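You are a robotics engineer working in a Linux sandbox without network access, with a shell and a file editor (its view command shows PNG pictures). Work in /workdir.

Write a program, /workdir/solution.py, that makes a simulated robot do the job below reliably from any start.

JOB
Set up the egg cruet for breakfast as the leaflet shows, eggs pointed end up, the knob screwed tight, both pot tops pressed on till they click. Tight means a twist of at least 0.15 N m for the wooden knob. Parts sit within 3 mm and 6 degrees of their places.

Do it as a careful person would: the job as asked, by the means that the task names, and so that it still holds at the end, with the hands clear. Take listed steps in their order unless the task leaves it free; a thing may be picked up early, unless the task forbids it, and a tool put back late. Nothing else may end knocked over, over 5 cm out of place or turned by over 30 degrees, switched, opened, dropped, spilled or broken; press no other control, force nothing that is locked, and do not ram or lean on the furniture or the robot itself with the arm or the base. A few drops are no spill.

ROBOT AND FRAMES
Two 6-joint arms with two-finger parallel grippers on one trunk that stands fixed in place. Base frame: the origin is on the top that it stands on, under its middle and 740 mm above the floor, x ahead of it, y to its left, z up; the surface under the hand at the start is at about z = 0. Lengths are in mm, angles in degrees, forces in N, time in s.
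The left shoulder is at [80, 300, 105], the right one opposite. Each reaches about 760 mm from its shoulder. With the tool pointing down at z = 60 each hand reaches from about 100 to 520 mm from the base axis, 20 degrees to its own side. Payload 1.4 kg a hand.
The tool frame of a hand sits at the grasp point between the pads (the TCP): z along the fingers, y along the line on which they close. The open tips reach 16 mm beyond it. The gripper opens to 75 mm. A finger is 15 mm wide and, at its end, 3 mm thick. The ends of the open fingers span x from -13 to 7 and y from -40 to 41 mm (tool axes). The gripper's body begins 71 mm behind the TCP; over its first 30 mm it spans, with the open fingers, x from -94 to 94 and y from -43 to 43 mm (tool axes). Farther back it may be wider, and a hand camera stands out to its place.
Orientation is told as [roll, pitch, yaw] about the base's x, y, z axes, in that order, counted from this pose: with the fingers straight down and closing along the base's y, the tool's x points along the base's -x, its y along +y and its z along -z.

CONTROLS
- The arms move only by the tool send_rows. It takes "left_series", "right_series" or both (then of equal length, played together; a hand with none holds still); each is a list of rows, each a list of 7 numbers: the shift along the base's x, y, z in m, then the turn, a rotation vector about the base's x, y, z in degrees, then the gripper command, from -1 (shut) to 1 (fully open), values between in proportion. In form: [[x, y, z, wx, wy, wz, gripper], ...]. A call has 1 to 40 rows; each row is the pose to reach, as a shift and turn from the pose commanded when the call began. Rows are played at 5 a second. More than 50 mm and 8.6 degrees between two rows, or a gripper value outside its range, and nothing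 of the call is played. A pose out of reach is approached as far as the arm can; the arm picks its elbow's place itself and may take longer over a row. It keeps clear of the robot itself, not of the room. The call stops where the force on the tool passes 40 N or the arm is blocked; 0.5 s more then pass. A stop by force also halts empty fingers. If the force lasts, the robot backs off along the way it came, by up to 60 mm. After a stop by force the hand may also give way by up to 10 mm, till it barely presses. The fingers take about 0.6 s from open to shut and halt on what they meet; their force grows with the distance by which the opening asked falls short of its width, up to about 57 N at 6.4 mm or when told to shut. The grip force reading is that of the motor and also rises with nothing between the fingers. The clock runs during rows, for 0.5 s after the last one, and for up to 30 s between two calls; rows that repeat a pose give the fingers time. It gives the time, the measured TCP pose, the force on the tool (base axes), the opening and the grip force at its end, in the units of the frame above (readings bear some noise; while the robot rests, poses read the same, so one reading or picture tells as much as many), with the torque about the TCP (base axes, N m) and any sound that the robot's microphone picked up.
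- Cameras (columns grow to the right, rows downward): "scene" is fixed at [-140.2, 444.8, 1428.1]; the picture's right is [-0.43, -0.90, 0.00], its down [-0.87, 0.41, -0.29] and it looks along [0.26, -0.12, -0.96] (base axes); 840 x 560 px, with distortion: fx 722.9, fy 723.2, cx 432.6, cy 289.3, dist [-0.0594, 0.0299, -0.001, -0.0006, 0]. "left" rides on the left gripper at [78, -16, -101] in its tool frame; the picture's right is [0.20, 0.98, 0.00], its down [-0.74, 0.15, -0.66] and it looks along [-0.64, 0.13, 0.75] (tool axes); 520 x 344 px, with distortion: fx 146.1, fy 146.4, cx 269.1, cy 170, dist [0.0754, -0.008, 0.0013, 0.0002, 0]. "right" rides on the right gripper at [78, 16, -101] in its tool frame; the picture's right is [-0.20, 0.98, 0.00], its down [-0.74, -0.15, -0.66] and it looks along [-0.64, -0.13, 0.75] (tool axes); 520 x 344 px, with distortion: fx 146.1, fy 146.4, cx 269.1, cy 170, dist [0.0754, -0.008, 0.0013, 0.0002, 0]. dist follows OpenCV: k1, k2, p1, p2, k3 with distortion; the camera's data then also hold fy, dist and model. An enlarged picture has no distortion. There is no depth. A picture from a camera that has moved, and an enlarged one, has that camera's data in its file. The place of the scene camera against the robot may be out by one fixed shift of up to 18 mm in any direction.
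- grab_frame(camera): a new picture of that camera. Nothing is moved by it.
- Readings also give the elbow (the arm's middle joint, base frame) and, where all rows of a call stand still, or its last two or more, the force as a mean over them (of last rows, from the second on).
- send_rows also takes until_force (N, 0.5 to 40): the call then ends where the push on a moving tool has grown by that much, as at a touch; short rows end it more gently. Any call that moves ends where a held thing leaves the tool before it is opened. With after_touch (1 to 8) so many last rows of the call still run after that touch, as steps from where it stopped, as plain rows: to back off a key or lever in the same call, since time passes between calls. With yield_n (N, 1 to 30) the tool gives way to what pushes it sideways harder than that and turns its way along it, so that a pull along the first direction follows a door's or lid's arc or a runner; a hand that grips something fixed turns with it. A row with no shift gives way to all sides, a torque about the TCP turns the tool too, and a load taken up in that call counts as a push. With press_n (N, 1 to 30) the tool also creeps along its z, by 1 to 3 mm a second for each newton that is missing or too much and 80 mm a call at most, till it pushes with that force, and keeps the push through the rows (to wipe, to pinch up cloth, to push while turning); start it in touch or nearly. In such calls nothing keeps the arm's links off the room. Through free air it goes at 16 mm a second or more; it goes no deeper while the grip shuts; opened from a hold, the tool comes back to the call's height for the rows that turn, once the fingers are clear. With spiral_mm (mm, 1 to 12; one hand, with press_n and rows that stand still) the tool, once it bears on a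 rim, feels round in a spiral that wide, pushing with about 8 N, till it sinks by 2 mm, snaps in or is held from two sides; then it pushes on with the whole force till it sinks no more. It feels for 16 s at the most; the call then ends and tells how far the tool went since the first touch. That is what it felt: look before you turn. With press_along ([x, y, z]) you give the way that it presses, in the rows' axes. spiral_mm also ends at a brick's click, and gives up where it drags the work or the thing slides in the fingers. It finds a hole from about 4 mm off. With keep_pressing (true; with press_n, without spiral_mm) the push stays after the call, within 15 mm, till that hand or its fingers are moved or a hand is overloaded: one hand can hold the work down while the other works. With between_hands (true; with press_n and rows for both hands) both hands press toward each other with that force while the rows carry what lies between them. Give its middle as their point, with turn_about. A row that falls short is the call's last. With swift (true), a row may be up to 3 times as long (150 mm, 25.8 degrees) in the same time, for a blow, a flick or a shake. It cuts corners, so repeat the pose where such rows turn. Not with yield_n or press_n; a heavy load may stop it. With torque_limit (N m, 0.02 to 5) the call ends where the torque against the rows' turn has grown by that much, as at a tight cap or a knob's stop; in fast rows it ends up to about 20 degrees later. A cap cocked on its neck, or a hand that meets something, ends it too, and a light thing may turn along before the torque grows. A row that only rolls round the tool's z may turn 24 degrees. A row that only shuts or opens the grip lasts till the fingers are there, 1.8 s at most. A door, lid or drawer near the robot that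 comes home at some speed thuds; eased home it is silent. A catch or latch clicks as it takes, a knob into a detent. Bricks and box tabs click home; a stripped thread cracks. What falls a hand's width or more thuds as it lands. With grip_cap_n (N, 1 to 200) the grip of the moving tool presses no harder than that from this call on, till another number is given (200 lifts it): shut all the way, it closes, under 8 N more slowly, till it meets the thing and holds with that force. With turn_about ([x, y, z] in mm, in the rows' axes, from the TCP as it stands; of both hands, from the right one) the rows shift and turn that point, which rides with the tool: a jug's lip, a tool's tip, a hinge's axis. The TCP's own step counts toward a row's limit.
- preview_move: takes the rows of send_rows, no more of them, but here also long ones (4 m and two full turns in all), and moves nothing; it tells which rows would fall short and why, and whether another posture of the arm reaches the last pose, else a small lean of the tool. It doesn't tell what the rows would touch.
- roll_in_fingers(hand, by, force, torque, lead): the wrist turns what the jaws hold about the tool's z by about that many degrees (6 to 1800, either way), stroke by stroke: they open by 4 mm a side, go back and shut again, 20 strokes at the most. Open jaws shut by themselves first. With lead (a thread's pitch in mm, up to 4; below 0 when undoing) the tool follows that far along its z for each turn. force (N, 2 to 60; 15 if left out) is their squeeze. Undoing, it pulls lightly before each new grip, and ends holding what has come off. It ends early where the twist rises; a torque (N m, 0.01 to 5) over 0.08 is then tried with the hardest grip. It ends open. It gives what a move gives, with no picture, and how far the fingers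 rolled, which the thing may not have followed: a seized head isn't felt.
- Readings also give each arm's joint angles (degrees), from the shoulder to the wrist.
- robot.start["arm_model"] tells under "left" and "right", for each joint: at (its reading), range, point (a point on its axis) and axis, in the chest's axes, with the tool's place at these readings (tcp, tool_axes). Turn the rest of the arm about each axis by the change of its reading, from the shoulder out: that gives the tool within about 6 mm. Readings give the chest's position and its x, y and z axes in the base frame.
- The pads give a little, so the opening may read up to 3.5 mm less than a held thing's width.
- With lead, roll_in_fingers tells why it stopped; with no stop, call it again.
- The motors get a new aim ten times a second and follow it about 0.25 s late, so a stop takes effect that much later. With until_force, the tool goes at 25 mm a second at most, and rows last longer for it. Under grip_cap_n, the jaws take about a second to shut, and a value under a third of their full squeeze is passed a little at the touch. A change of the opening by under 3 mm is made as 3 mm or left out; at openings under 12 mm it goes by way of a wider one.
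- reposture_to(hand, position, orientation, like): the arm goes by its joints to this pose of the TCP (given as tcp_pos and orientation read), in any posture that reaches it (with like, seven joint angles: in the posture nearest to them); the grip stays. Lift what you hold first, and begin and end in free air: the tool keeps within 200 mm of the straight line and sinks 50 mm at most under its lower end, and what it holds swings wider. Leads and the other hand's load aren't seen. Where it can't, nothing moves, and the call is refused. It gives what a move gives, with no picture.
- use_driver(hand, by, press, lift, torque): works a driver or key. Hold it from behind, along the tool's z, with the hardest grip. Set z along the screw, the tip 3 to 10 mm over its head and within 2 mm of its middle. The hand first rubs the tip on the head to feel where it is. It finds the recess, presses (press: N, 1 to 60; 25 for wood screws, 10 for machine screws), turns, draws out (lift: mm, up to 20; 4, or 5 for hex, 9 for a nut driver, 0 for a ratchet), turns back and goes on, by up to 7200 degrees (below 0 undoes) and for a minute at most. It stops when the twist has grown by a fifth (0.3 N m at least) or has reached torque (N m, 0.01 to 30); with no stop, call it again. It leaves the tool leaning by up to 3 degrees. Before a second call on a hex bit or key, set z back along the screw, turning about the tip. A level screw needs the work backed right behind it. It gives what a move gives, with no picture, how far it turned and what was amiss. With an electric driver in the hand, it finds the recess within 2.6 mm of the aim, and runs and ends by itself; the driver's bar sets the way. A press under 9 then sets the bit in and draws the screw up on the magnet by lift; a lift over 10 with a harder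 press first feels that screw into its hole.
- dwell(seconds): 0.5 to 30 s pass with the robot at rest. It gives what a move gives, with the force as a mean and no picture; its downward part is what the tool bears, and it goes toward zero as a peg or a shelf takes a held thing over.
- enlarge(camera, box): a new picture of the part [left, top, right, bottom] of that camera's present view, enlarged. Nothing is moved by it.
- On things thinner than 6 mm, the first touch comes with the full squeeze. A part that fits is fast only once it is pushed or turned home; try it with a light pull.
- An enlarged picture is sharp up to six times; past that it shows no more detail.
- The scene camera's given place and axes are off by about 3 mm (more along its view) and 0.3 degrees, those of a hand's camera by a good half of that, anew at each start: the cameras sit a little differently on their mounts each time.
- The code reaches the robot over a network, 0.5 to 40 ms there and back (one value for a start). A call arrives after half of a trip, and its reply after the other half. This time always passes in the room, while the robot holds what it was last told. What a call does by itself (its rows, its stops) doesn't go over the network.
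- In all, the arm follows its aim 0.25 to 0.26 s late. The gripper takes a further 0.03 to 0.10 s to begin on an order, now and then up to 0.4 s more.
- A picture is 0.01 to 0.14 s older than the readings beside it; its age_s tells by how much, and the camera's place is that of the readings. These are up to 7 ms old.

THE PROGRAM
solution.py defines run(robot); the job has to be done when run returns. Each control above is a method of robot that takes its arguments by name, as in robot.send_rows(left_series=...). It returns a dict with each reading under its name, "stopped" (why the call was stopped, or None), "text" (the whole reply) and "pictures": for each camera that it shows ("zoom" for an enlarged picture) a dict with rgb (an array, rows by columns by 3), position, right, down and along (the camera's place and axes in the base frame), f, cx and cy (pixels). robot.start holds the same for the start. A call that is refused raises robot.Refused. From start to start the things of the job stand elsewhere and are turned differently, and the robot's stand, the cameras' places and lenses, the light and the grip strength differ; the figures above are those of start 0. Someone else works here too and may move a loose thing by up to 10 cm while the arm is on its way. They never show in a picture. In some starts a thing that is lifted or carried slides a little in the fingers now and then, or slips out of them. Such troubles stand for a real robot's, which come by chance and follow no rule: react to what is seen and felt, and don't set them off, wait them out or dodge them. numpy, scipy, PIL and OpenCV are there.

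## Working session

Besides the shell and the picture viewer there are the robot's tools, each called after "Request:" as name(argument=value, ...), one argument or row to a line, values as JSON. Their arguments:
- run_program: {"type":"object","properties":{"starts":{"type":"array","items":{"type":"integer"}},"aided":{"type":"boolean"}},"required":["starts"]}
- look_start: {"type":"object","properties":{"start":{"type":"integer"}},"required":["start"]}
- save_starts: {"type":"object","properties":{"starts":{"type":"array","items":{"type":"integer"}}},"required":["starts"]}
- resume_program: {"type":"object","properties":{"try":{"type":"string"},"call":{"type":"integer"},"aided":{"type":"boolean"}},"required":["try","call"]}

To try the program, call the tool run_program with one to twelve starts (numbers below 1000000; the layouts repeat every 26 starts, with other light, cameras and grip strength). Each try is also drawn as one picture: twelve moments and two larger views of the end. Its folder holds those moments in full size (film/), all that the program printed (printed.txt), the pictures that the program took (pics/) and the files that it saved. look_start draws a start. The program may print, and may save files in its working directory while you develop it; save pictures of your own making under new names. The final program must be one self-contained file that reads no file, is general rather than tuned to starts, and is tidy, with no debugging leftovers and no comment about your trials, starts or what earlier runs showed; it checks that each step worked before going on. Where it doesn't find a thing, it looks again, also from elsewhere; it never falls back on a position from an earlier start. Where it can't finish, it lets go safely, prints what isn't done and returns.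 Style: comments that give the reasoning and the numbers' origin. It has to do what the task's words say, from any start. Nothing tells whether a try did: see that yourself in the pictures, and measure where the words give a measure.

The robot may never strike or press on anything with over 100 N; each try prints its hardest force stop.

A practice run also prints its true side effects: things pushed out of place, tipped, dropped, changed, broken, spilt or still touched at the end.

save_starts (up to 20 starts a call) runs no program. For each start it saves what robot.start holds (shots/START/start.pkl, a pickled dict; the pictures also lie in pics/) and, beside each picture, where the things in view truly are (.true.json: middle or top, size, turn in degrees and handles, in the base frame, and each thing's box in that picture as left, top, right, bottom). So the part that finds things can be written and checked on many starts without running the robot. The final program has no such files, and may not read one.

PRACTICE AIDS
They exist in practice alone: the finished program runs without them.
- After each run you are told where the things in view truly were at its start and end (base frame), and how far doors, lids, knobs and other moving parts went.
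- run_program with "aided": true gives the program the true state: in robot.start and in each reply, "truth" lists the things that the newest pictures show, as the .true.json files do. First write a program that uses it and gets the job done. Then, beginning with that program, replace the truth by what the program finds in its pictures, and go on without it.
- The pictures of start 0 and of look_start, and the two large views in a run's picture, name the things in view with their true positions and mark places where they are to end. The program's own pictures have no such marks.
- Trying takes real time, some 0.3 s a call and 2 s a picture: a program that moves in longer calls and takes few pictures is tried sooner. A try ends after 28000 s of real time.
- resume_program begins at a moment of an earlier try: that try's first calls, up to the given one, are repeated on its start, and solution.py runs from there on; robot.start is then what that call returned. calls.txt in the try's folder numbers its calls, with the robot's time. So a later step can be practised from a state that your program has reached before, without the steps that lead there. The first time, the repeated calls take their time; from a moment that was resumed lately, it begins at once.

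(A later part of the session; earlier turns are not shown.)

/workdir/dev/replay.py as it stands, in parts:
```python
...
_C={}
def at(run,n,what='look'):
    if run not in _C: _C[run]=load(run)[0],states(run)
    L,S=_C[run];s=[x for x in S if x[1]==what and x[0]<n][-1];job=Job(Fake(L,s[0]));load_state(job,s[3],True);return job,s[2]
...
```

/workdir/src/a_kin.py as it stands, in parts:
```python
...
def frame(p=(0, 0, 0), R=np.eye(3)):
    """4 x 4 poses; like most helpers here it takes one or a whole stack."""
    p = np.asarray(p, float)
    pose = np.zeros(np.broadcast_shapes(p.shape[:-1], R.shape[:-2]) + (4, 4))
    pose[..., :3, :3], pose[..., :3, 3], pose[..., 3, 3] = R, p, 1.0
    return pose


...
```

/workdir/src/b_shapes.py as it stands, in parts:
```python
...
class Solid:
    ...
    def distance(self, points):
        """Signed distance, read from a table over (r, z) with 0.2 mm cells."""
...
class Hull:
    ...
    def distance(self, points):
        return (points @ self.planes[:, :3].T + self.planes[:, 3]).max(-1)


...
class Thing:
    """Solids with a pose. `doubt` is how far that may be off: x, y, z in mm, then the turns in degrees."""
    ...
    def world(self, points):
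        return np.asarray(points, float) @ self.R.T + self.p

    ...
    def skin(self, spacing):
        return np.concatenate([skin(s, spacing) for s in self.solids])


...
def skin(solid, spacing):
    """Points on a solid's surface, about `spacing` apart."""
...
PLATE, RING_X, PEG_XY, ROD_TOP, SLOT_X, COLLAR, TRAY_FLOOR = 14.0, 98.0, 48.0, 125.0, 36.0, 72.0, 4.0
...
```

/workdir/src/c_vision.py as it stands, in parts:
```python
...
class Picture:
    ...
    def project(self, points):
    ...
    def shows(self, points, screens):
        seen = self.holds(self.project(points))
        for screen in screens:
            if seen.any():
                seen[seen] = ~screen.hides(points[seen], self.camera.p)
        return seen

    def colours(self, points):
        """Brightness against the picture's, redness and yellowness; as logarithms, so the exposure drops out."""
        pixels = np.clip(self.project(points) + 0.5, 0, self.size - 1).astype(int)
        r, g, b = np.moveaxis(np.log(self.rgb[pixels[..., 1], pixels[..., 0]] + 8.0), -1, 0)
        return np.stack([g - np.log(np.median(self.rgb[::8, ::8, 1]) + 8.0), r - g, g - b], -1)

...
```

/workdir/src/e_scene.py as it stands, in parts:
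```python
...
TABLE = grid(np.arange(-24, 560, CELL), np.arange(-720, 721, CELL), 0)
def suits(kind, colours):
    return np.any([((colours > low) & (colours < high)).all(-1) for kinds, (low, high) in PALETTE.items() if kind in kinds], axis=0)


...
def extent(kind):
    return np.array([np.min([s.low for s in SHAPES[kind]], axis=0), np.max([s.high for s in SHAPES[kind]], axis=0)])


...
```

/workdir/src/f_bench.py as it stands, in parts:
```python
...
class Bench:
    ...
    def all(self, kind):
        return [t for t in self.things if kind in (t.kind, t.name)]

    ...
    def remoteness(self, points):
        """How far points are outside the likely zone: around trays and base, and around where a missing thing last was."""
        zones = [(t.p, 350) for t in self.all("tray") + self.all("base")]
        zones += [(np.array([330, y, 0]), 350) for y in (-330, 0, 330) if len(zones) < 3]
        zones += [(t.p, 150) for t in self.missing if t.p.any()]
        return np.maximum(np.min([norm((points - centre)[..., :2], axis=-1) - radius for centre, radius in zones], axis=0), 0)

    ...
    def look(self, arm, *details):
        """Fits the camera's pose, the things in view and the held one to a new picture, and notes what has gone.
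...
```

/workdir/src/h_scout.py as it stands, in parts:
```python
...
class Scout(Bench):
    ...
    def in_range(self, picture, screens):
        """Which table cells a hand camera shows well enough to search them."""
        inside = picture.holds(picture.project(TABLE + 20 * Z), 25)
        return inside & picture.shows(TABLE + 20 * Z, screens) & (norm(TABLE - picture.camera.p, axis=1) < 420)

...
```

```bash
cd /workdir; cat dev/sh.py dev/replay.py dev/rec.py dev/lib.py; cat dev/m_full.py dev/m_survey.py 2>/dev/null; ls dev
```

```text
# sh.py RUN cols scale [w|z|r] call call ...: pictures of looks with the fitted model (w wide, z zoom, r raw zoom)
exec(open('/workdir/dev/lib.py').read())
def states(run):
    f=open(rundir(run)+'/states.pkl','rb');S=[]
    while True:
        try: S.append(pickle.load(f))
        except Exception: return S
if __name__=='__main__':
    run=sys.argv[1];L,P=load(run);F={s[0]:s for s in states(run) if s[1]=='fitted'};ims=[];lab=[];mode='z'
    for a in sys.argv[4:]:
        if not a.isdigit(): mode=a;continue
        n,_,(k,cam,hand),T=F[min(x for x in F if x>=int(a))];c=Thing('camera',cam);T=[Thing(t[0],t[1]) for t in T]
        ps=[p for p in P.values() if p['call']<=n][-k:];p=ps[0] if mode in'wW' else ps[-1];pic=Picture(p,c)
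        h=Thing('hand',hand,solids=hand_solids(p['read'][p['cam']+'_width']),margin=.5)
        ims.append(((pic.rgb[:,:,::-1]/255)**.75*255).astype(np.uint8) if mode in'rW' else overlay(pic,T,[h],sp=4,gamma=.75,col=(0,255,0)));lab.append(str(n))
    out(ims,int(sys.argv[2]),float(sys.argv[3]),lab)
__name__,_n='x',__name__
exec(open('/workdir/dev/sh.py').read());__name__=_n
_src=open('/workdir/dev/rec.py').read().replace("open('say.txt','w')","sys.stdout");exec(_src)
class Fake:
    Refused=RuntimeError
    def __init__(s,L,n): s.L,s.n,s.start=L,n,(L[0][3] if len(L[0][3]['pictures'])==3 else dict(L[4][3],pictures={c:L[k+1][3]['pictures'][c] for k,c in enumerate(('scene','left','right'))}))
    def state(s,*a): pass
    def fitted(s,p,t,sc): s.last=(p,t,sc)
    def nxt(s,**kw):
        s.n+=1;return s.L[s.n][3]
    grab_frame=enlarge=nxt
_C={}
def at(run,n,what='look'):
    if run not in _C: _C[run]=load(run)[0],states(run)
    L,S=_C[run];s=[x for x in S if x[1]==what and x[0]<n][-1];job=Job(Fake(L,s[0]));load_state(job,s[3],True);return job,s[2]
def relook(run,n,pert=None):
    job,(h,details)=at(run,n);arm=job.arms[h=='right']
    if pert is not None: arm.rest=moved(arm.tool,np.array(pert,float))@inv(arm.tool)@arm.rest
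    job.look(arm,*details);return job,arm

import pickle as _pk, time as _time, base64 as _b64, zlib as _zl
np.set_printoptions(precision=2,suppress=True,linewidth=250)
_say=open('say.txt','w');_REC=[]
def say(*a):
    print(_REC[0]._n-1 if _REC else 0,*[round(float(x),2) if isinstance(x,(float,np.floating)) else x for x in a],file=_say,flush=True)
def _thing(t,T):
    s=t.seat
    return dict(kind=t.kind,name=t.name,pose=t.pose,doubt=t.doubt,extra={k:v for k,v in vars(t).items() if k not in('kind','name','pose','doubt','solids','parent','seat')},
                seat=s and (T.index(s.host) if s.host in T else -1,s.local,s.depth))
def dump_state(b):
    T=b.parts
    return dict(things=[_thing(t,T) for t in T],arms=[dict({k:v for k,v in vars(a).items() if k not in('robot','reply','held','album')},held=T.index(a.held) if a.held else None) for a in b.arms],
                more={k:(('T',v.pose,v.doubt) if isinstance(v,Thing) else v) for k,v in vars(b).items() if k in KEEP})
KEEP=('eye','stand','vacated','shunned','ring_shades','tight')
def load_state(b,S,pose=False):
    b.parts=[Thing(d['kind'],d['pose'],d['doubt'],name=d['name']) for d in S['things']]
    for t,d in zip(b.parts,S['things']):
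        vars(t).update(d['extra'])
        if d['seat']: t.seat=Seat(b.parts[d['seat'][0]] if d['seat'][0]>=0 else b.stand,*d['seat'][1:])
    for a,d in zip(b.arms,S['arms']):
        vars(a).update({k:v for k,v in d.items() if pose or k not in('q','width','force','torque')});a.held=None if d['held'] is None else b.parts[d['held']]
    for k,v in S['more'].items():
        if isinstance(v,tuple) and v[0]=='T': getattr(b,k).pose,getattr(b,k).doubt=v[1:]
        else: setattr(b,k,v)
class Rec:
    """development only: records calls and replies"""
    def __init__(self, robot):
        self._r=robot; self.start=robot.start; self.Refused=robot.Refused; self._f=open('log.pkl','wb'); self._s=open('states.pkl','wb'); self._n=0; self.tag=''
        self._put('start',{},robot.start);_REC.append(self)
        if STATE:
            P={c:self.grab_frame(camera=c) for c in('scene','left','right')};self.start=dict(self.dwell(seconds=.5),pictures={c:r['pictures'][c] for c,r in P.items()})
    def _put(self,name,kw,r):
        d={k:v for k,v in r.items() if k!='pictures'}
        d['pictures']={c:{k:v for k,v in p.items() if k!='rgb'} for c,p in (r.get('pictures') or {}).items()}
        _pk.dump((self._n,name,kw,d,self.tag),self._f); self._f.flush(); self._n+=1
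    def state(self,b,what,*args):
        _pk.dump((self._n-1,what,args,dump_state(b)),self._s);self._s.flush()
    def cands(self,kind,found,n):
        _pk.dump((self._n-1,'cands',(kind,n),[(t.score,t.colour,t.pose.copy()) for t in found]),self._s)
    def fitted(self,pictures,things,screens):
        _pk.dump((self._n-1,'fitted',(len(pictures),pictures[0].camera.pose,screens[0].pose),[(t.kind,t.pose,t.name,t.score,t.count) for t in things]),self._s);self._s.flush()
    def __getattr__(self,name):
        def call(**kw):
            assert self._n<1900,'too long'
            r=getattr(self._r,name)(**kw); self._put(name,kw,r); return r
        return call
import sys,glob,json,time;sys.path.insert(0,'/workdir/dev')
for _f in sorted(glob.glob('/workdir/src/*.py')): exec(compile(open(_f).read(),_f,'exec'))
from load import *
def overlay(pic,things,screens=(),scale=1,sp=3,gamma=1,im=None,col=(0,0,255)):
    if im is None: im=cv2.resize(((pic.rgb[:,:,::-1]/255)**gamma*255).astype(np.uint8),None,fx=scale,fy=scale,interpolation=cv2.INTER_CUBIC)
    for u in Edges(pic,things,screens,sp).pixels:
        x,y=np.round((u+.5)*scale-.5).astype(int);im[y,x]=col
        if scale>1.5: im[y:y+2,x:x+2]=col
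    return im
def out(ims,cols,scale=1,labels=None): cv2.imwrite('/workdir/dev/v/a.png',mont(ims,cols,scale,labels))
def run(robot):
    import traceback,resource
    robot=Rec(robot);job=Job(robot)
    try:
        if STATE: load_state(job,STATE);job.work(Lost() if job.missing else None)
        else: job.assemble()
        job.finish()
    except Exception: say(traceback.format_exc());print('CRASH')
    robot.state(job,'bring','end');say("cpu",_time.process_time(),resource.getrusage(0).ru_maxrss//1024,"MB")
def run(robot):
    import traceback,resource
    robot=Rec(robot);job=Job(robot)
    try:
        for arm in job.arms: arm.play(rows_along([arm.q, posture(arm.q[0], norm(chain(arm.q)[-1][:2, 3]), 200.0)]))
        job.survey()
    except Exception: say(traceback.format_exc());print('CRASH')
    robot.state(job,'bring','end');say('cpu',_time.process_time(),resource.getrusage(0).ru_maxrss//1024,'MB')
G.json
ba.pkl
ba_load.py
basic.py
bowl.py
build.py
cal_8_16.pkl
cal_8_42.pkl
cal_8_68.pkl
cmd.py
e1.py
e10.py
e11.py
e2.py
e3.py
e4.py
e5.py
e6.py
e7.py
e8.py
e9.py
ed.py
geo.py
lag.py
lag2.py
lag3.py
lib.py
load.py
m_full.py
m_survey.py
mont.py
moved.py
old
planview.py
rec.py
replay.py
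sh.py
slid.py
stats.py
t1.py
t10.py
t11.py
t12.py
t13.py
t14.py
t15.py
t16.py
t17.py
t18.py
t19.py
t2.py
t20.py
t21.py
t22.py
t23.py
t24.py
t25.py
t26.py
t27.py
t28.py
t29.py
t3.py
t30.py
t31.py
t32.py
t33.py
t4.py
t5.py
t6.py
t7.py
t8.py
t9.py
tip.py
v
view.py
w16.py
```

```bash
cd /workdir; sed -n 232,250p src/f_bench.py; cat dev/load.py; export OMP_NUM_THREADS=1; rm -f dev/v/a.png; python dev/sh.py 26_58 2 1.5 W 54 82 150 159
```

```text
                thing.doubt = resting_doubt(thing, 2.0, True) + np.array([0, 0, 1.5, 4, 4, 0]) * bool(astray and not thing.seat)
                self.rate(thing, close_ups[-1], screens, (4.0, 2.5, 1.5, 0.8))
            thing.score -= self.remoteness(thing.p) / 1000 + 0.05 * (kind in LYING and tilt_of(thing.pose) > 30)
            thing.score -= 0.15 * sum(norm(change(pose, thing.pose) * (1, 1, 1, 0.3, 0.3, 0.3)) < 12 for pose in astray)
        found.sort(key=lambda t: -t.score)
        if found:  #DEV
            say("cand", kind, *[f'{first[t]:.2f}>{t.score:.2f}@{t.p[0]:.0f},{t.p[1]:.0f}/{tilt_of(t.pose):.0f}' for t in found])  #DEV
            self.robot.cands(kind, found, len(wanted))  #DEV
        for thing in found:
            if wanted and thing.score > (0.62 if thorough else 0.75) and not any(alike(thing, t) for t in self.all(kind)):
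                self.adopt(wanted.pop(0), thing)
        if kind in PAIRS and not wanted and not any(t.seat for t in self.all(kind)):
            *names, telling = PAIRS[kind]
            for thing, label in zip(sorted(self.all(kind), key=lambda t: t.colour[telling]), names):
                thing.name = label

    def adopt(self, part, found):
        """Takes a find for a missing part. What sits in the part has moved with it."""
        upright, pose = tilt_of(found.pose) < 5, found.pose
import pickle,glob,cv2,numpy as np,sys,re,os
sys.path.insert(0,'/workdir/dev')
from mont import mont
np.set_printoptions(precision=2,suppress=True,linewidth=200)
def rundir(n):
    a=str(n).split('_'); return sorted(glob.glob(f'/workdir/runs/{int(a[0]):03d}_'+('start'+a[1] if len(a)>1 else '*')))[0]
class LP(dict):
    def __missing__(s,k):
        if k=='rgb': return cv2.imread(s['file'])[:,:,::-1].copy()
        raise KeyError(k)
def load(n):
    d=rundir(n);f=open(d+'/log.pkl','rb');L=[]
    while True:
        try: L.append(pickle.load(f))
        except Exception: break
    off=0 if os.path.exists(d+'/pics/000_scene.png') else min(n for n in range(1,9000) if os.path.exists(f'{d}/pics/{n+1:03d}_scene.png') and os.path.exists(f'{d}/pics/{n+2:03d}_left.png'))
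    num=lambda x:int(os.path.basename(x).split('_')[0])
    fs=iter(sorted([x for x in glob.glob(d+'/pics/*.png') if num(x)>off],key=num))
    pics={};last=L[0][3]
    for n_,name,kw,r,tag in L:
        if 'left_tcp_pos' in r: last=r
        for c,p in list(r['pictures'].items()):
            p=LP(p);r['pictures'][c]=p;p['file']=f'{d}/pics/{off:03d}_{c}.png' if name=='start' else next(fs,'')
            p['cam']=kw.get('camera',c);p['read']=last;p['tag']=tag;p['call']=n_;p['reply']=r;pics[c if name=='start' else n_]=p
    return L,pics
```

View /workdir/dev/v/a.png

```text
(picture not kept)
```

```bash
cd /workdir; cat src/b_shapes.py src/c_vision.py
```

```text
# ---------------------------------------------------------------- shapes

class Solid:
    """An (r, z) outline swept round the z axis, round a rectangle (`core`), or with mitred corners.

    The outline runs anticlockwise: out along the bottom, up the side, in along the top.
    """

    def __init__(self, outline, core=(0.0, 0.0), mitred=False, at=(0, 0, 0), axes=np.eye(3), crease=40.0):
        self.outline = np.array(outline, float)
        self.core, self.mitred, self.crease = np.array(core, float), mitred, crease
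        self.at, self.inverse = np.array(at, float), inv(axes)
        corners = np.array([[1, 1], [-1, 1], [-1, -1], [1, -1]], float)
        if mitred:
            centres, spokes = corners * self.core, corners
        else:
            quarter = np.linspace(0, np.pi / 2, 18, endpoint=bool(self.core.any()))
            angles = np.concatenate([quarter + k * np.pi / 2 for k in range(4)])
            centres, spokes = np.repeat(corners * self.core, 18, axis=0), np.c_[np.cos(angles), np.sin(angles)]
        r, z = self.outline.T
        xy = centres + r[:, None, None] * spokes
        mesh = np.dstack([xy, np.repeat(z[:, None], len(spokes), 1)]) @ np.transpose(axes) + self.at
        dr, dz = (np.roll(self.outline, -1, 0) - self.outline).T
        out = unit(spokes + np.roll(spokes, -1, 0))
        normal = unit(np.dstack([dz[:, None, None] * out, np.repeat(-dr[:, None], len(out), 1)]) @ self.inverse)
        ring = np.repeat((r > 0)[:, None], len(out), 1)
        meridian = ring | np.roll(ring, -1, 0)
        a = np.r_[mesh[ring], mesh[meridian]]
        b = np.r_[np.roll(mesh, -1, 1)[ring], np.roll(mesh, -1, 0)[meridian]]
        n1 = np.r_[normal[ring], normal[meridian]]
        n2 = np.r_[np.roll(normal, 1, 0)[ring], np.roll(normal, 1, 1)[meridian]]
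        bend = np.degrees(np.arccos(np.clip((n1 * n2).sum(1), -1, 1)))
        pieces = np.ceil(norm(b - a, axis=1) / 9.7).astype(int) * (bend > 0.01)
        i = np.repeat(np.arange(len(a)), pieces)
        self.step = (b - a)[i] / pieces[i, None]
        self.start = a[i] + self.step * (np.arange(len(i)) - np.repeat(np.cumsum(pieces) - pieces, pieces))[:, None]
        self.n1, self.n2, self.sharp = n1[i], n2[i], bend[i] > crease
        self.low, self.high = mesh.min((0, 1)), mesh.max((0, 1))
        self.table = None

    def carried(self, pose):
        return Solid(self.outline, self.core, self.mitred, carry(pose, [self.at])[0], pose[:3, :3] @ inv(self.inverse), self.crease)

    def edges(self, eye):
        """Indices of the edge pieces that are outline or a visible crease from `eye`."""
        sight = eye - self.start
        front1, front2 = (sight * self.n1).sum(1) > 0, (sight * self.n2).sum(1) > 0
        return np.flatnonzero((front1 != front2) | (self.sharp & front1))

    def distance(self, points):
        """Signed distance, read from a table over (r, z) with 0.2 mm cells."""
        if self.table is None:
            self.z0 = self.outline[:, 1].min() - 4.0
            size = ((self.outline.max(0) + 4.0 - [0, self.z0]) * 5).astype(int)
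            mask = np.zeros(size[::-1], np.uint8)
            cv2.fillPoly(mask, [np.round((self.outline - [0, self.z0]) * 5).astype(np.int32)], 1)
            self.table = (ndimage.distance_transform_edt(1 - mask) - np.maximum(ndimage.distance_transform_edt(mask) - 1, 0)) / 5
        p = (points - self.at) @ self.inverse.T
        x, y = np.maximum(np.abs(p[..., 0]) - self.core[0], 0), np.maximum(np.abs(p[..., 1]) - self.core[1], 0)
        r, z = (np.maximum(x, y) if self.mitred else np.hypot(x, y)) * 5, (p[..., 2] - self.z0) * 5
        ri, zi = np.minimum(r, self.table.shape[1] - 1), np.clip(z, 0, self.table.shape[0] - 1)
        return self.table[(zi + 0.5).astype(int), (ri + 0.5).astype(int)] + np.hypot(r - ri, z - zi) / 5


class Hull:
    """A convex solid that only hides things or gets in their way."""

    def __init__(self, points):
        self.points = np.array(points, float)
        self.planes = np.unique(ConvexHull(self.points).equations.round(6), axis=0)
        self.low, self.high = self.points.min(0), self.points.max(0)

    def distance(self, points):
        return (points @ self.planes[:, :3].T + self.planes[:, 3]).max(-1)


def box(half_x, half_y, z0, z1, **more):
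    r = min(half_x, half_y)
    return Solid([(0, z0), (r, z0), (r, z1), (0, z1)], (half_x - r, half_y - r), True, **more)


def blocked(solid, points, eye, margin):
    """Which sight lines from `points` to `eye` pass through the solid, grown by `margin`."""
    ray = eye - points
    ray[ray == 0] = 1e-9
    grow = max(margin, 0.0)
    t1, t2 = (solid.low - grow - points) / ray, (solid.high + grow - points) / ray
    enter, leave = np.maximum(np.minimum(t1, t2).max(1), 0), np.minimum(np.maximum(t1, t2).min(1), 1)
    hit = leave > enter
    if hit.any():
        t = enter[hit, None] + (leave - enter)[hit, None] * np.linspace(0.02, 0.98, 28)
        hit[hit] = solid.distance(points[hit, None] + t[..., None] * ray[hit, None]).min(1) < margin
    return hit


class Thing:
    """Solids with a pose. `doubt` is how far that may be off: x, y, z in mm, then the turns in degrees."""

    def __init__(self, kind, pose=np.eye(4), doubt=(0.0,) * 6, solids=None, margin=-0.3, name=None):
        self.kind, self.name, self.pose = kind, name or kind, pose
        self.doubt, self.margin = np.array(doubt, float), margin
        self.solids = solids or SHAPES.get(kind)
        self.parent = self.seat = None
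        self.score, self.count, self.colour, self.known = 0.0, 0, np.zeros(3), True

    @property
    def p(self):
        return self.pose[:3, 3]

    @property
    def R(self):
        return self.pose[:3, :3]

    @property
    def root(self):
        """The lowest thing of the stack that this one sits in."""
        return self.seat.host.root if self.seat else self

    def local(self, points):
        return (points - self.p) @ self.R

    def world(self, points):
        return np.asarray(points, float) @ self.R.T + self.p

    def hides(self, points, eye):
        points, eye = self.local(points), self.local(eye)
        return np.any([blocked(s, points, eye, self.margin) for s in self.solids], axis=0)

    def distance(self, points):
        points = self.local(points)
        return np.min([s.distance(points) for s in self.solids], axis=0)

    def skin(self, spacing):
        return np.concatenate([skin(s, spacing) for s in self.solids])


class Seat:
    """A place for a part, fixed to a host; the last `depth` mm of the way into it are guided."""

    def __init__(self, host, local, depth=0.0):
        self.host, self.local, self.depth = host, local, depth

    def __eq__(self, other):
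        return other is not None and self.host is other.host and np.allclose(self.local, other.local)

    @property
    def pose(self):
        return self.host.pose @ self.local


@functools.lru_cache(maxsize=200)
def skin(solid, spacing):
    """Points on a solid's surface, about `spacing` apart."""
    fine = min(spacing, max(1.5, (solid.high - solid.low).min() / 12))
    points = grid(*[np.linspace(a, b, int((b - a) / fine) + 2) for a, b in zip(solid.low, solid.high)])
    depth = -np.concatenate([solid.distance(some) for some in np.array_split(points, 8)])
    points = points[(depth > -0.5) & (depth < fine)]
    return points[np.unique(np.round(points / spacing), axis=0, return_index=True)[1]] if spacing > fine else points


def egg_outline():
    s = np.sin(np.radians(np.linspace(-90, 90, 37)))
    return np.c_[20.68 * np.sqrt(1 - s * s) * (1 - 0.11 * s), 27.5 * (1 + s)]


# All sizes were measured in enlarged pictures of the parts. Each part's frame is under its middle, z up.
PLATE, RING_X, PEG_XY, ROD_TOP, SLOT_X, COLLAR, TRAY_FLOOR = 14.0, 98.0, 48.0, 125.0, 36.0, 72.0, 4.0
KNOB_HOME = 113.0  # over the table: plate 14, column 82, gallery 17
SHAPES = {
    "base": [Solid([(0, 8), (45.5, 8), (45.5, 14.3), (44, 15.3), (42.5, 14.3), (42.5, PLATE), (0, PLATE)], (79, 34), crease=80),
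             box(3.75, 3.75, PLATE, 111.4),
             Solid([(0, 111.4), (2.85, 111.4), (2.85, ROD_TOP - 1), (1.85, ROD_TOP), (0, ROD_TOP)], crease=80)]
    + [Solid([(16.5, PLATE), (19.7, PLATE), (19.7, 23.2), (16.5, 23.2)], at=(x, 0, 0)) for x in (RING_X, -RING_X)]
    + [Solid([(0, PLATE), (3.5, PLATE), (3.5, 25.8), (2.3, 27), (0, 27)], at=p) for p in PEG_XY * grid((1, -1), (1, -1), 0)],
    "tray": [Solid([(0, 0), (10.6, 0), (12.4, 9.2), (10.9, 10.4), (9.4, 9.2), (8.4, 5.5), (6.4, TRAY_FLOOR), (0, TRAY_FLOOR)],
                   (137.7, 117.7), crease=89)],
    "column": [Solid([(5.8, 0), (15, 0), (15, 3), (8.8, 8.3), (8.8, 37.7), (12.1, 40.5), (8.8, 48), (8.8, 75.9), (11, 82), (5.8, 82)],
                     crease=20)],
    "cup": [Solid([(0, 0), (16.8, 0), (16.8, 3.1), (7.65, 9), (7.65, 19.5), (16.1, 26.7), (22.2, 33), (23.9, 41), (24.25, 45),
                   (21.3, 45), (19, 34), (11, 27), (0, 27)], crease=70)],
    "egg": [Solid(egg_outline())],
    "nest": [Solid([(13.7, 0), (16.2, 0), (22.5, 11.7), (19.4, 11.7)])],
    "pot": [Solid([(0, 0), (15, 0), (16, 1), (16, 45), (15, 46), (12, 46), (12, 52.8), (10.8, 54), (0, 54)], crease=60)],
    "top": [Solid([(0, 0), (16, 0), (16, 12.7), (14.5, 15.85), (9, 19.4), (0, 20)], crease=70)],
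    "knob": [Solid([(0, 0), (8.9, 0), (8.9, 13.7), (12.85, 16.1), (12.85, 26.8), (12.5, 27.8), (3.4, 35.2), (0, 35.2)], crease=85)],
    "gallery": [box(42.5, 9, 0, 6), box(9, 42.5, 0, 6), Solid([(4.1, 0), (10.55, 0), (10.55, 17), (4.1, 17)], mitred=True)]
    + [Solid([(2.67, 5.95), (2.68, 5.95), (2.67, 6)], (0, 2.33), True, SLOT_X * R[:, 0], R, 179)
       for R in rot(np.outer(range(0, 360, 90), Z))],
    "block": [box(10.9, 94.8, 0, 75.8)],
    "spoon": [Solid([(0, 0), (10.6, 0), (10.6, 1.2), (8, 3.8), (4, 5.5), (0, 6)], at=(-2.75, 0, 89.7),
                    axes=np.array([[0, 0, 1], [1, 0, 0], [0, 1.49, 0]]), crease=70),
              box(1.6, 7.4, COLLAR, COLLAR + 3.5),
              Solid([(0, 0), (1.7, 0), (3.2, 4.5), (3.2, COLLAR), (0, COLLAR)], mitred=True, axes=np.diag([0.41, 1, 1]))]
    # The handle's tip is small but must find the slot, so it is listed thrice more to weigh in the fit.
    + [Solid([(0, 0), (1.7, 0), (3.2, 4.5), (0, 12)], mitred=True, axes=np.diag([0.41, 1, 1]), crease=179)] * 3,
    "leaflet": [box(1.5, 210.4, 0, 302.5)],
    "stand": [Solid([(0, 0), (55, 0), (55, 45), (42, 45), (42, 90), (0, 90)]), box(55, 70, 470, 690, at=(-110, 0, 0)),
              Solid([(0, 0), (22, 0), (22, 430), (0, 430)], at=(0, 0, 70), axes=rot(-19 * Y))]
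    + [box(35, 100, 0, 3, at=(60, y, 0)) for y in (300, -300)]
    + [Solid([(0, 0), (38, 0), (38, 70), (50, 70), (50, 145), (0, 145)], at=(60, y, 0)) for y in (300, -300)],
}

# A finger's sections along the tool's z: z, then x from and to, then y from and to, counted out from the pad.
FINGER = np.array([(16, -5, 4, 0, 3), (-8, -19, 8, 0, 6.5), (-24, -36, 9.5, 0.8, 11), (-40, -55, 11, 1.5, 18), (-62, -95, 12, 3, 27)])
PALM = [Hull(grid((-95, 14), (-44, 44), (-62, -100))), Hull(grid((-78, -10), (-34, 34), (-100, -200)))]
LENS = Hull(grid((68, 98), (-32, 32), (-90, -125)))


def fingertips(width):
    """The last 40 mm of both fingers as they look in a picture, in the tool's frame."""
    return [Thing("finger", frame((1.21, side * (width / 2 + 1.33), 14.46)),
                  solids=[Solid([(0, -39.5), (4.47, -39.5), (1.39, 0), (0, 0)], (-0.612, 0), True,
                                axes=np.array([[6.88, 0, 0.542], [0, 1, -0.1085 * side], [0, 0, 1]]), crease=179)])
            for side in (1, -1)]


def hand_solids(width):
    return PALM + [Hull([(x, side * (width / 2 + y), row[0]) for row in pair for x in row[1:3] for y in row[3:]])
                   for side in (1, -1) for pair in zip(FINGER, FINGER[1:])]


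@functools.lru_cache(maxsize=None)
def hand_points(width):
    """Points on the hand, close together near the tips, for finding what it would touch."""
    points = []
    for z in (16, 11, 5, -2, -10, -18, -27, -36, -45, -54, -62):
        x0, x1, y0, y1 = (np.interp(-z, -FINGER[:, 0], column) for column in FINGER.T[1:])
        sides = np.outer((1, -1), (width / 2 + y0, width / 2 + y1)).ravel()
        points.append(grid(np.linspace(x0, x1, int((x1 - x0) / 12) + 2), sides, z))
    return np.concatenate(points + [skin(PALM[0], 20.0), skin(PALM[1], 30.0), skin(LENS, 18.0), LENS.points, PALM[0].points])


class Relief:
    """The height of everything on the table. The hand always comes from above, so that is all it must know."""

    CELL, CORNER, SIZE = 2.0, np.array([-500.0, -1000.0]), (700, 1000)

    def __init__(self, things):
        self.maps = {0: np.zeros(self.SIZE, np.float32)}
        for thing in things:
            points = thing.world(thing.skin(1.5))
            np.maximum.at(self.maps[0], self.cells(points), points[:, 2].astype(np.float32))

    def cells(self, points):
        cell = np.clip(((points[..., :2] - self.CORNER) / self.CELL + 0.5).astype(int), 0, np.array(self.SIZE) - 1)
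        return cell[..., 0], cell[..., 1]

    def gap(self, points, margin):
        """How high each point is over the highest thing within `margin` of it."""
        if margin not in self.maps:
            disc = cv2.getStructuringElement(cv2.MORPH_ELLIPSE, (2 * int(margin / self.CELL) + 1,) * 2)
            self.maps[margin] = cv2.dilate(self.maps[0], disc)
        return points[..., 2] - self.maps[margin][self.cells(points)]


# ---------------------------------------------------------------- fitting shapes to pictures

def camera_pose(data):
    return frame(data["position"], rot(rotvec(np.c_[data["right"], data["down"], data["along"]])))


class Picture:
    """One image and its lens. `camera` is the pose, shared by pictures taken from one place."""

    def __init__(self, data, camera):
        self.rgb, self.camera = np.asarray(data["rgb"]), camera
        self.f = np.array([data["f"], data.get("fy", data["f"])], float)
        self.centre = np.array([data["cx"], data["cy"]], float) - 0.5
        self.dist = np.array(data.get("dist", np.zeros(5)), float)
        self.size = np.array(self.rgb.shape[1::-1])
        self.maps = {}
        # A root makes edges in dark and bright parts count alike; colour counts extra, as shine hardly alters it.
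        r, g, b = cv2.split(np.sqrt(cv2.GaussianBlur(self.rgb.astype(np.float32), (0, 0), 0.8) + 12.0) * 22.0)
        self.image = cv2.merge([(r + g + b) / 3, 1.1 * (r - g), 0.6 * (r + g - 2 * b)])

    def project(self, points):
        p = self.camera.local(points)
        depth = np.maximum(p[..., 2], 1.0)
        x, y = p[..., 0] / depth, p[..., 1] / depth
        k1, k2, p1, p2, k3 = self.dist
        # The lens polynomial folds back beyond the picture's corners.
        r2 = np.minimum(x * x + y * y, 0.3 * ((self.size / self.f) ** 2).sum())
        gain = 1 + r2 * (k1 + r2 * (k2 + r2 * k3)) + np.clip(2 * p1 * y + 2 * p2 * x, -0.05, 0.05)
        return np.stack([x * gain + p2 * r2, y * gain + p1 * r2], -1) * self.f + self.centre

    def holds(self, pixels, border=3):
        return ((pixels > border) & (pixels < self.size - 1 - border)).all(-1)

    def sample(self, pixels):
        maps = np.clip(pixels, -9, 3000).astype(np.float32)
        return cv2.remap(self.image, maps, None, cv2.INTER_LINEAR, borderMode=cv2.BORDER_REPLICATE)

    def shows(self, points, screens):
        seen = self.holds(self.project(points))
        for screen in screens:
            if seen.any():
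                seen[seen] = ~screen.hides(points[seen], self.camera.p)
        return seen

    def colours(self, points):
        """Brightness against the picture's, redness and yellowness; as logarithms, so the exposure drops out."""
        pixels = np.clip(self.project(points) + 0.5, 0, self.size - 1).astype(int)
        r, g, b = np.moveaxis(np.log(self.rgb[pixels[..., 1], pixels[..., 0]] + 8.0), -1, 0)
        return np.stack([g - np.log(np.median(self.rgb[::8, ::8, 1]) + 8.0), r - g, g - b], -1)

    def edge_maps(self, slop):
        """For eight directions: is there such an edge within `slop` pixels, more than is usual around here? In percent."""
        if slop not in self.maps:
            gx, gy = (cv2.Scharr(self.image, -1, *order, scale=1 / 32) for order in ((1, 0), (0, 1)))
            xx, yy, xy = (gx * gx).sum(2), (gy * gy).sum(2), (gx * gy).sum(2)
            power, angle = np.hypot(xx - yy, 2 * xy), np.degrees(np.arctan2(2 * xy, xx - yy)) / 2
            clear = power / (power + 3.5 ** 2 + 0.5 * cv2.dilate(power, np.ones((3, 3)))) * 1.5
            maps = []
            for k in range(8):
                m = (clear * np.exp(-(wrap(angle - 22.5 * k, 180.0) / 22.0) ** 2)).astype(np.float32)
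                m = cv2.dilate(m, cv2.getStructuringElement(cv2.MORPH_ELLIPSE, (2 * slop - 1,) * 2))
                maps.append(np.pad(cv2.GaussianBlur(m, (0, 0), 0.6 * slop) - 0.7 * cv2.blur(m, (10 * slop + 5,) * 2), 1))
            self.maps[slop] = np.array([np.rint(100 * m).astype(np.int8) for m in maps])
        return self.maps[slop]

    def outline(self, thing, spacing):
        """Points every `spacing` pixels on the thing's edges, with their directions, in its own frame."""
        eye = thing.local(self.camera.p)
        chosen = [s.edges(eye) for s in thing.solids]
        start = np.concatenate([s.start[i] for s, i in zip(thing.solids, chosen)])
        step = np.concatenate([s.step[i] for s, i in zip(thing.solids, chosen)])
        a, b = self.project(thing.world(start)), self.project(thing.world(start + step))
        length = norm(b - a, axis=1) * (self.holds(a, -25) & self.holds(b, -25))
        end = np.cumsum(length)
        marks = np.arange(spacing / 2, end[-1], spacing)
        i = np.searchsorted(end, marks)
        self.picked = (chosen, i, 1 - (end[i] - marks) / length[i])  #DEV
        return start[i] + step[i] * (1 - (end[i] - marks) / length[i])[:, None], unit(step[i])


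class Edges:
    """The visible model edges of some things in one picture."""

    def __init__(self, picture, things, screens, spacing=4.0):
        self.picture, self.things = picture, things
        parts = [picture.outline(t, spacing) for t in things]
        owner = np.concatenate([np.full(len(p), k) for k, (p, _) in enumerate(parts)])
        local = np.concatenate([p for p, _ in parts])
        world = np.concatenate([t.world(p) for t, (p, _) in zip(things, parts)])
        along = np.concatenate([d @ t.R.T for t, (_, d) in zip(things, parts)])
        seen = picture.shows(world, dict.fromkeys([*things, *screens]))
        self.seen = seen  #DEV
        self.owner, self.local, self.pixels = owner[seen], local[seen], picture.project(world[seen])
        self.along = unit(picture.project(world[seen] + 0.2 * along[seen]) - self.pixels)
        self.across = self.along[:, ::-1] * [1, -1]

    def world(self):
        R, p = np.array([t.R for t in self.things]), np.array([t.p for t in self.things])
        return np.einsum("nij,nj->ni", R[self.owner], self.local) + p[self.owner]

    def matches(self, pixels, slop):
        """How well each edge point would fit at other pixels, of which there may be many sets."""
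        maps = self.picture.edge_maps(slop)
        way = np.round(np.degrees(np.arctan2(self.across[:, 1], self.across[:, 0])) / 22.5).astype(int) % 8
        column, row = (np.clip(pixels[..., k] + 1.5, 0, int(self.picture.size[k]) + 1).astype(np.int32) for k in (0, 1))
        return maps.take((way.astype(np.int32) * maps.shape[1] + row) * maps.shape[2] + column) / np.float32(100)

    def support(self, pixels, slop):
        return self.matches(pixels, slop).mean(-1)

    def weakest_support(self):
        """The support of the edges that run in the worst direction. A table's edge bears out only one direction."""
        weighted = self.across * self.matches(self.pixels, 2)[:, None]
        return linalg.eigvalsh(weighted.T @ self.across, self.across.T @ self.across + np.eye(2))[0]

    def measure(self, reach):
        """For each point the clearest picture edges within `reach` pixels that run the same way."""
        steps = np.arange(-reach - 1.5, reach + 1.6, 0.5)
        line = self.pixels[:, None] + steps[:, None] * self.across[:, None]
        strips = [self.picture.sample(line + k * self.along[:, None]) for k in (-1.5, 0.0, 1.5)]
        mean = sum(strips) / 3
        slope = norm(mean[:, 2:] - mean[:, :-2], axis=2)
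        skew = norm(strips[2] - strips[0], axis=2)[:, 1:-1] / 3
        before, here, after = slope[:, :-2], slope[:, 1:-1], slope[:, 2:]
        clear = here ** 2 / (here ** 2 + 3.0 ** 2) * np.exp(-(skew[:, 1:-1] / (0.45 * here + 0.5)) ** 2)
        clear *= (here >= before) & (here > after)
        place = steps[2:-2] + 0.25 * (after - before) / np.maximum(2 * here - before - after, 1e-6)
        best = np.argsort(-clear, axis=1)[:, :5]
        self.clear, self.place = np.take_along_axis(clear, best, 1), np.take_along_axis(place, best, 1)
        self.place[self.clear == 0] = 0.0


def spread_of(body):
    return np.diag(body.doubt) if body.doubt.ndim == 1 else body.doubt


def fit(pictures, things, screens, free, blur=(3.0, 1.5, 0.8)):
    """Moves the `free` cameras and things, each within its doubt, till the model's edges lie on the pictures'.

    `blur` is how many pixels off an edge may lie, round by round. Returns the share of edges that were found.
    """
    spread = linalg.block_diag(*[spread_of(body) for body in free])
    spread = spread[:, spread.any(0)]
    state = np.zeros(spread.shape[1])
    for width in blur:
        sets = [e for e in (Edges(p, things, screens) for p in pictures) if len(e.owner)]
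        for edges in sets:
            edges.measure(np.ceil(2.5 * width + 1))
        for _ in range(5):
            H, g = np.eye(len(state)), -state
            found, count = np.zeros(len(things)), np.zeros(len(things))
            for edges in sets:
                picture, points = edges.picture, edges.world()
                pixels = picture.project(points)
                pull = np.stack([((picture.project(points + 0.1 * d) - pixels) * edges.across).sum(1) * 10 for d in np.eye(3)], 1)
                miss = edges.place - ((pixels - edges.pixels) * edges.across).sum(1)[:, None]
                # The shapes are known to about 0.12 mm, which counts where a pixel is smaller than that.
                variance = width ** 2 + (0.12 * norm(pull, axis=1)) ** 2
                match = edges.clear * np.exp(-0.5 * miss ** 2 / variance[:, None])
                weight = match.sum(1) / (match.sum(1) + 0.25)
                miss = (match ** 2 * miss).sum(1) / np.maximum((match ** 2).sum(1), 1e-12)
                J = np.zeros((len(points), 6 * len(free)))
                for k, body in enumerate(free):
                    sign = np.array([body in (t, t.parent) for t in things])[edges.owner] - float(body is picture.camera)
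                    rows = sign != 0
                    if rows.any():
                        J[rows, 6 * k:6 * k + 6] = sign[rows, None] * np.c_[pull[rows], np.radians(np.cross(points[rows] - body.p, pull[rows]))]
                J = J @ spread
                number = np.bincount(edges.owner, minlength=len(things))
                found += np.bincount(edges.owner, match.max(1), len(things))
                count += number
                # Neighbouring points err together, so a long outline doesn't count in proportion.
                weight /= variance * np.sqrt(1 + number[edges.owner] / 40)
                H, g = H + J.T @ (J * weight[:, None]), g + J.T @ (weight * miss)
            step = np.linalg.solve(H, g)
            state = state + step
            for body, by in zip(free, (spread @ step).reshape(-1, 6)):
                if by.any():
                    move = moved(body.pose, by) @ inv(body.pose)
                    for rider in [body] + [t for t in dict.fromkeys([*things, *screens]) if t.parent is body]:
                        rider.pose = move @ rider.pose
    covariance = spread @ np.linalg.solve(H, spread.T)
    for k, body in enumerate(free):
        body.covariance = covariance[6 * k:6 * k + 6, 6 * k:6 * k + 6]
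    for thing, hits, number in zip(things, found, count):
        thing.score, thing.count = hits / max(number, 1), number
    return found.sum() / max(count.sum(), 1)


def swivel_search(picture, things, screens, pivot, span):
    """The likeliest turns of the camera about `pivot`, up to `span` degrees about each axis."""
    edges = Edges(picture, things, screens, spacing=5.0)
    arm = edges.world() - pivot
    flow = np.array([picture.project(pivot + arm @ rot(d)) - edges.pixels for d in np.eye(3)])
    turns = grid(*[np.arange(-span, span + 0.1, 1.0)] * 3)
    score = edges.support(edges.pixels + np.tensordot(turns, flow, 1), 3)
    best = []
    for _ in range(4):
        best.append(turns[np.argmax(score)])
        score[norm(turns - best[-1], axis=1) < 2.5] = -9
    return best


SCATTER = np.random.default_rng(0).normal(size=(5000, 6)) * np.linspace(0.3, 1.6, 5000)[:, None]


def hunt(pictures, thing, screens):
    """For a thing that is farther off than `fit` can pull it: tries poses all over its doubt and keeps the best."""
    def attempt(pose):
        thing.pose = pose
        return fit(pictures, [thing], screens, [thing]) + 0.04 * (pose is start)

    start, edges = thing.pose, Edges(pictures[-1], [thing], screens, spacing=7.0)
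    tries = [start]
    if len(edges.owner) > 5:
        poses = moved(start, SCATTER @ spread_of(thing).T)
        tries += list(poses[np.argsort(-edges.support(pictures[-1].project(carry(poses, edges.local)), 3))[:4]])
    attempt(max(tries, key=attempt))
```

```bash
cd /workdir; export OMP_NUM_THREADS=1; cat > dev/t34.py <<'E'
exec(open('/workdir/dev/replay.py').read())
job,(h,details)=at('26_58',54);arm=job.arms[0]
(wide,),screens=job.look(arm)
L=_C['26_58'][0]
print([(t['name'],np.round(t.get('middle',t.get('top')))) for t in L[0][3]['truth'] if 'cup' in t['name']])
print([(t.name,t.p) for t in job.all('cup')+job.all('tray')], extent('tray'))
p=np.array([193,361,TRAY_FLOOR]);c=Thing('cup',frame(p))
body=c.skin(4.0);body=c.world(.7*body+.3*body.mean(0))
print('in range',job.in_range(wide,screens)[np.argmin(norm(TABLE-p,axis=1))], job.remoteness(p))
print('seen',wide.shows(body+3*Z,screens+job.things).mean(),[(t.name,(t.distance(body+3*Z)<-.5).mean()) for t in job.things if (t.distance(body+3*Z)<-.5).any()])
col=np.median(wide.colours(body),axis=0);print(col,suits('cup',col))
for t in job.all('cup'):
    b=t.skin(4.0);b=t.world(.7*b+.3*b.mean(0));print(np.median(wide.colours(b),axis=0))
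E
python dev/t34.py
```

```text
0 look left 0.63  cam [-0.27 -1.    1.32 -0.33 -0.18  0.26] nest0.15/17AttributeError: 'NoneType' object has no attribute 'rint'

The above exception was the direct cause of the following exception:

Traceback (most recent call last):
  File "/workdir/dev/t34.py", line 5, in <module>
    print([(t['name'],np.round(t.get('middle',t.get('top')))) for t in L[0][3]['truth'] if 'cup' in t['name']])
                      ~~~~~~~~^^^^^^^^^^^^^^^^^^^^^^^^^^^^^^
TypeError: loop of ufunc does not support argument 0 of type NoneType which has no callable rint method
```

```bash
cd /workdir; export OMP_NUM_THREADS=1; sed -i "s/^print(\[(t\['name'\].*/print([t for t in L[0][3]['truth'] if 'cup' in t['name'] or 'tray' in t['name']])/" dev/t34.py; python dev/t34.py
```

```text
0 look left 0.63  cam [-0.27 -1.    1.32 -0.33 -0.18  0.26] nest0.15/17
[{'name': 'teal egg cup', 'centre': [217.0, 442.0, 27.0], 'size': [50.0, 50.0, 45.0], 'yaw': -90.0, 'tilt': 0, 'foot_top_z': [4.0, 49.0]}, {'name': 'teal egg cup', 'centre': [187.0, 362.0, 27.0], 'size': [50.0, 50.0, 45.0], 'yaw': 103.0, 'tilt': 0, 'foot_top_z': [4.0, 49.0]}, {'name': 'teal egg cup', 'centre': [216.0, 272.0, 27.0], 'size': [50.0, 50.0, 45.0], 'yaw': -90.0, 'tilt': 0, 'foot_top_z': [4.0, 49.0]}, {'name': 'teal egg cup', 'centre': [311.0, 271.0, 27.0], 'size': [50.0, 50.0, 45.0], 'yaw': -90.0, 'tilt': 0, 'foot_top_z': [4.0, 49.0]}]
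[('cup', array([316.52, 266.51,   4.  ])), ('cup', array([222.76, 439.36,   4.  ])), ('cup', array([220.99, 266.96,   4.  ])), ('tray', array([316.37, 353.67,   0.  ])), ('tray', array([ 338.06, -226.05,    0.  ]))] [[-150.1 -130.1    0. ]
 [ 150.1  130.1   10.4]]
in range True 0.0
seen 1.0 []
[-0.34  0.15  0.27] False
[-0.7   0.11  0.24]
[-0.14 -0.13  0.23]
[-0.79 -0.02  0.24]
```

```bash
cd /workdir; export OMP_NUM_THREADS=1; cat >> dev/t34.py <<'E'
cs=wide.colours(body);print(np.percentile(cs,[10,25,50,75,90],axis=0))
im=cv2.resize(wide.rgb[:,:,::-1],None,fx=5,fy=5,interpolation=cv2.INTER_CUBIC);raw=im.copy()
for u in wide.project(body):
    x,y=np.round((u+.5)*5).astype(int);im[y,x]=(0,255,0)
out([raw[100:900,1000:1900],im[100:900,1000:1900]],2,1)
E
rm -f dev/v/a.png; python dev/t34.py | tail -5; ls shots | tr '\n' ' '
```

```text
[[-0.9  -0.33  0.2 ]
 [-0.63 -0.16  0.22]
 [-0.34  0.15  0.27]
 [-0.12  0.28  0.33]
 [ 0.01  0.37  0.36]]
0 1 10 11 12 13 14 15 16 17 18 19 2 20 21 22 23 24 25 3 4 5 6 7 8 9 
```

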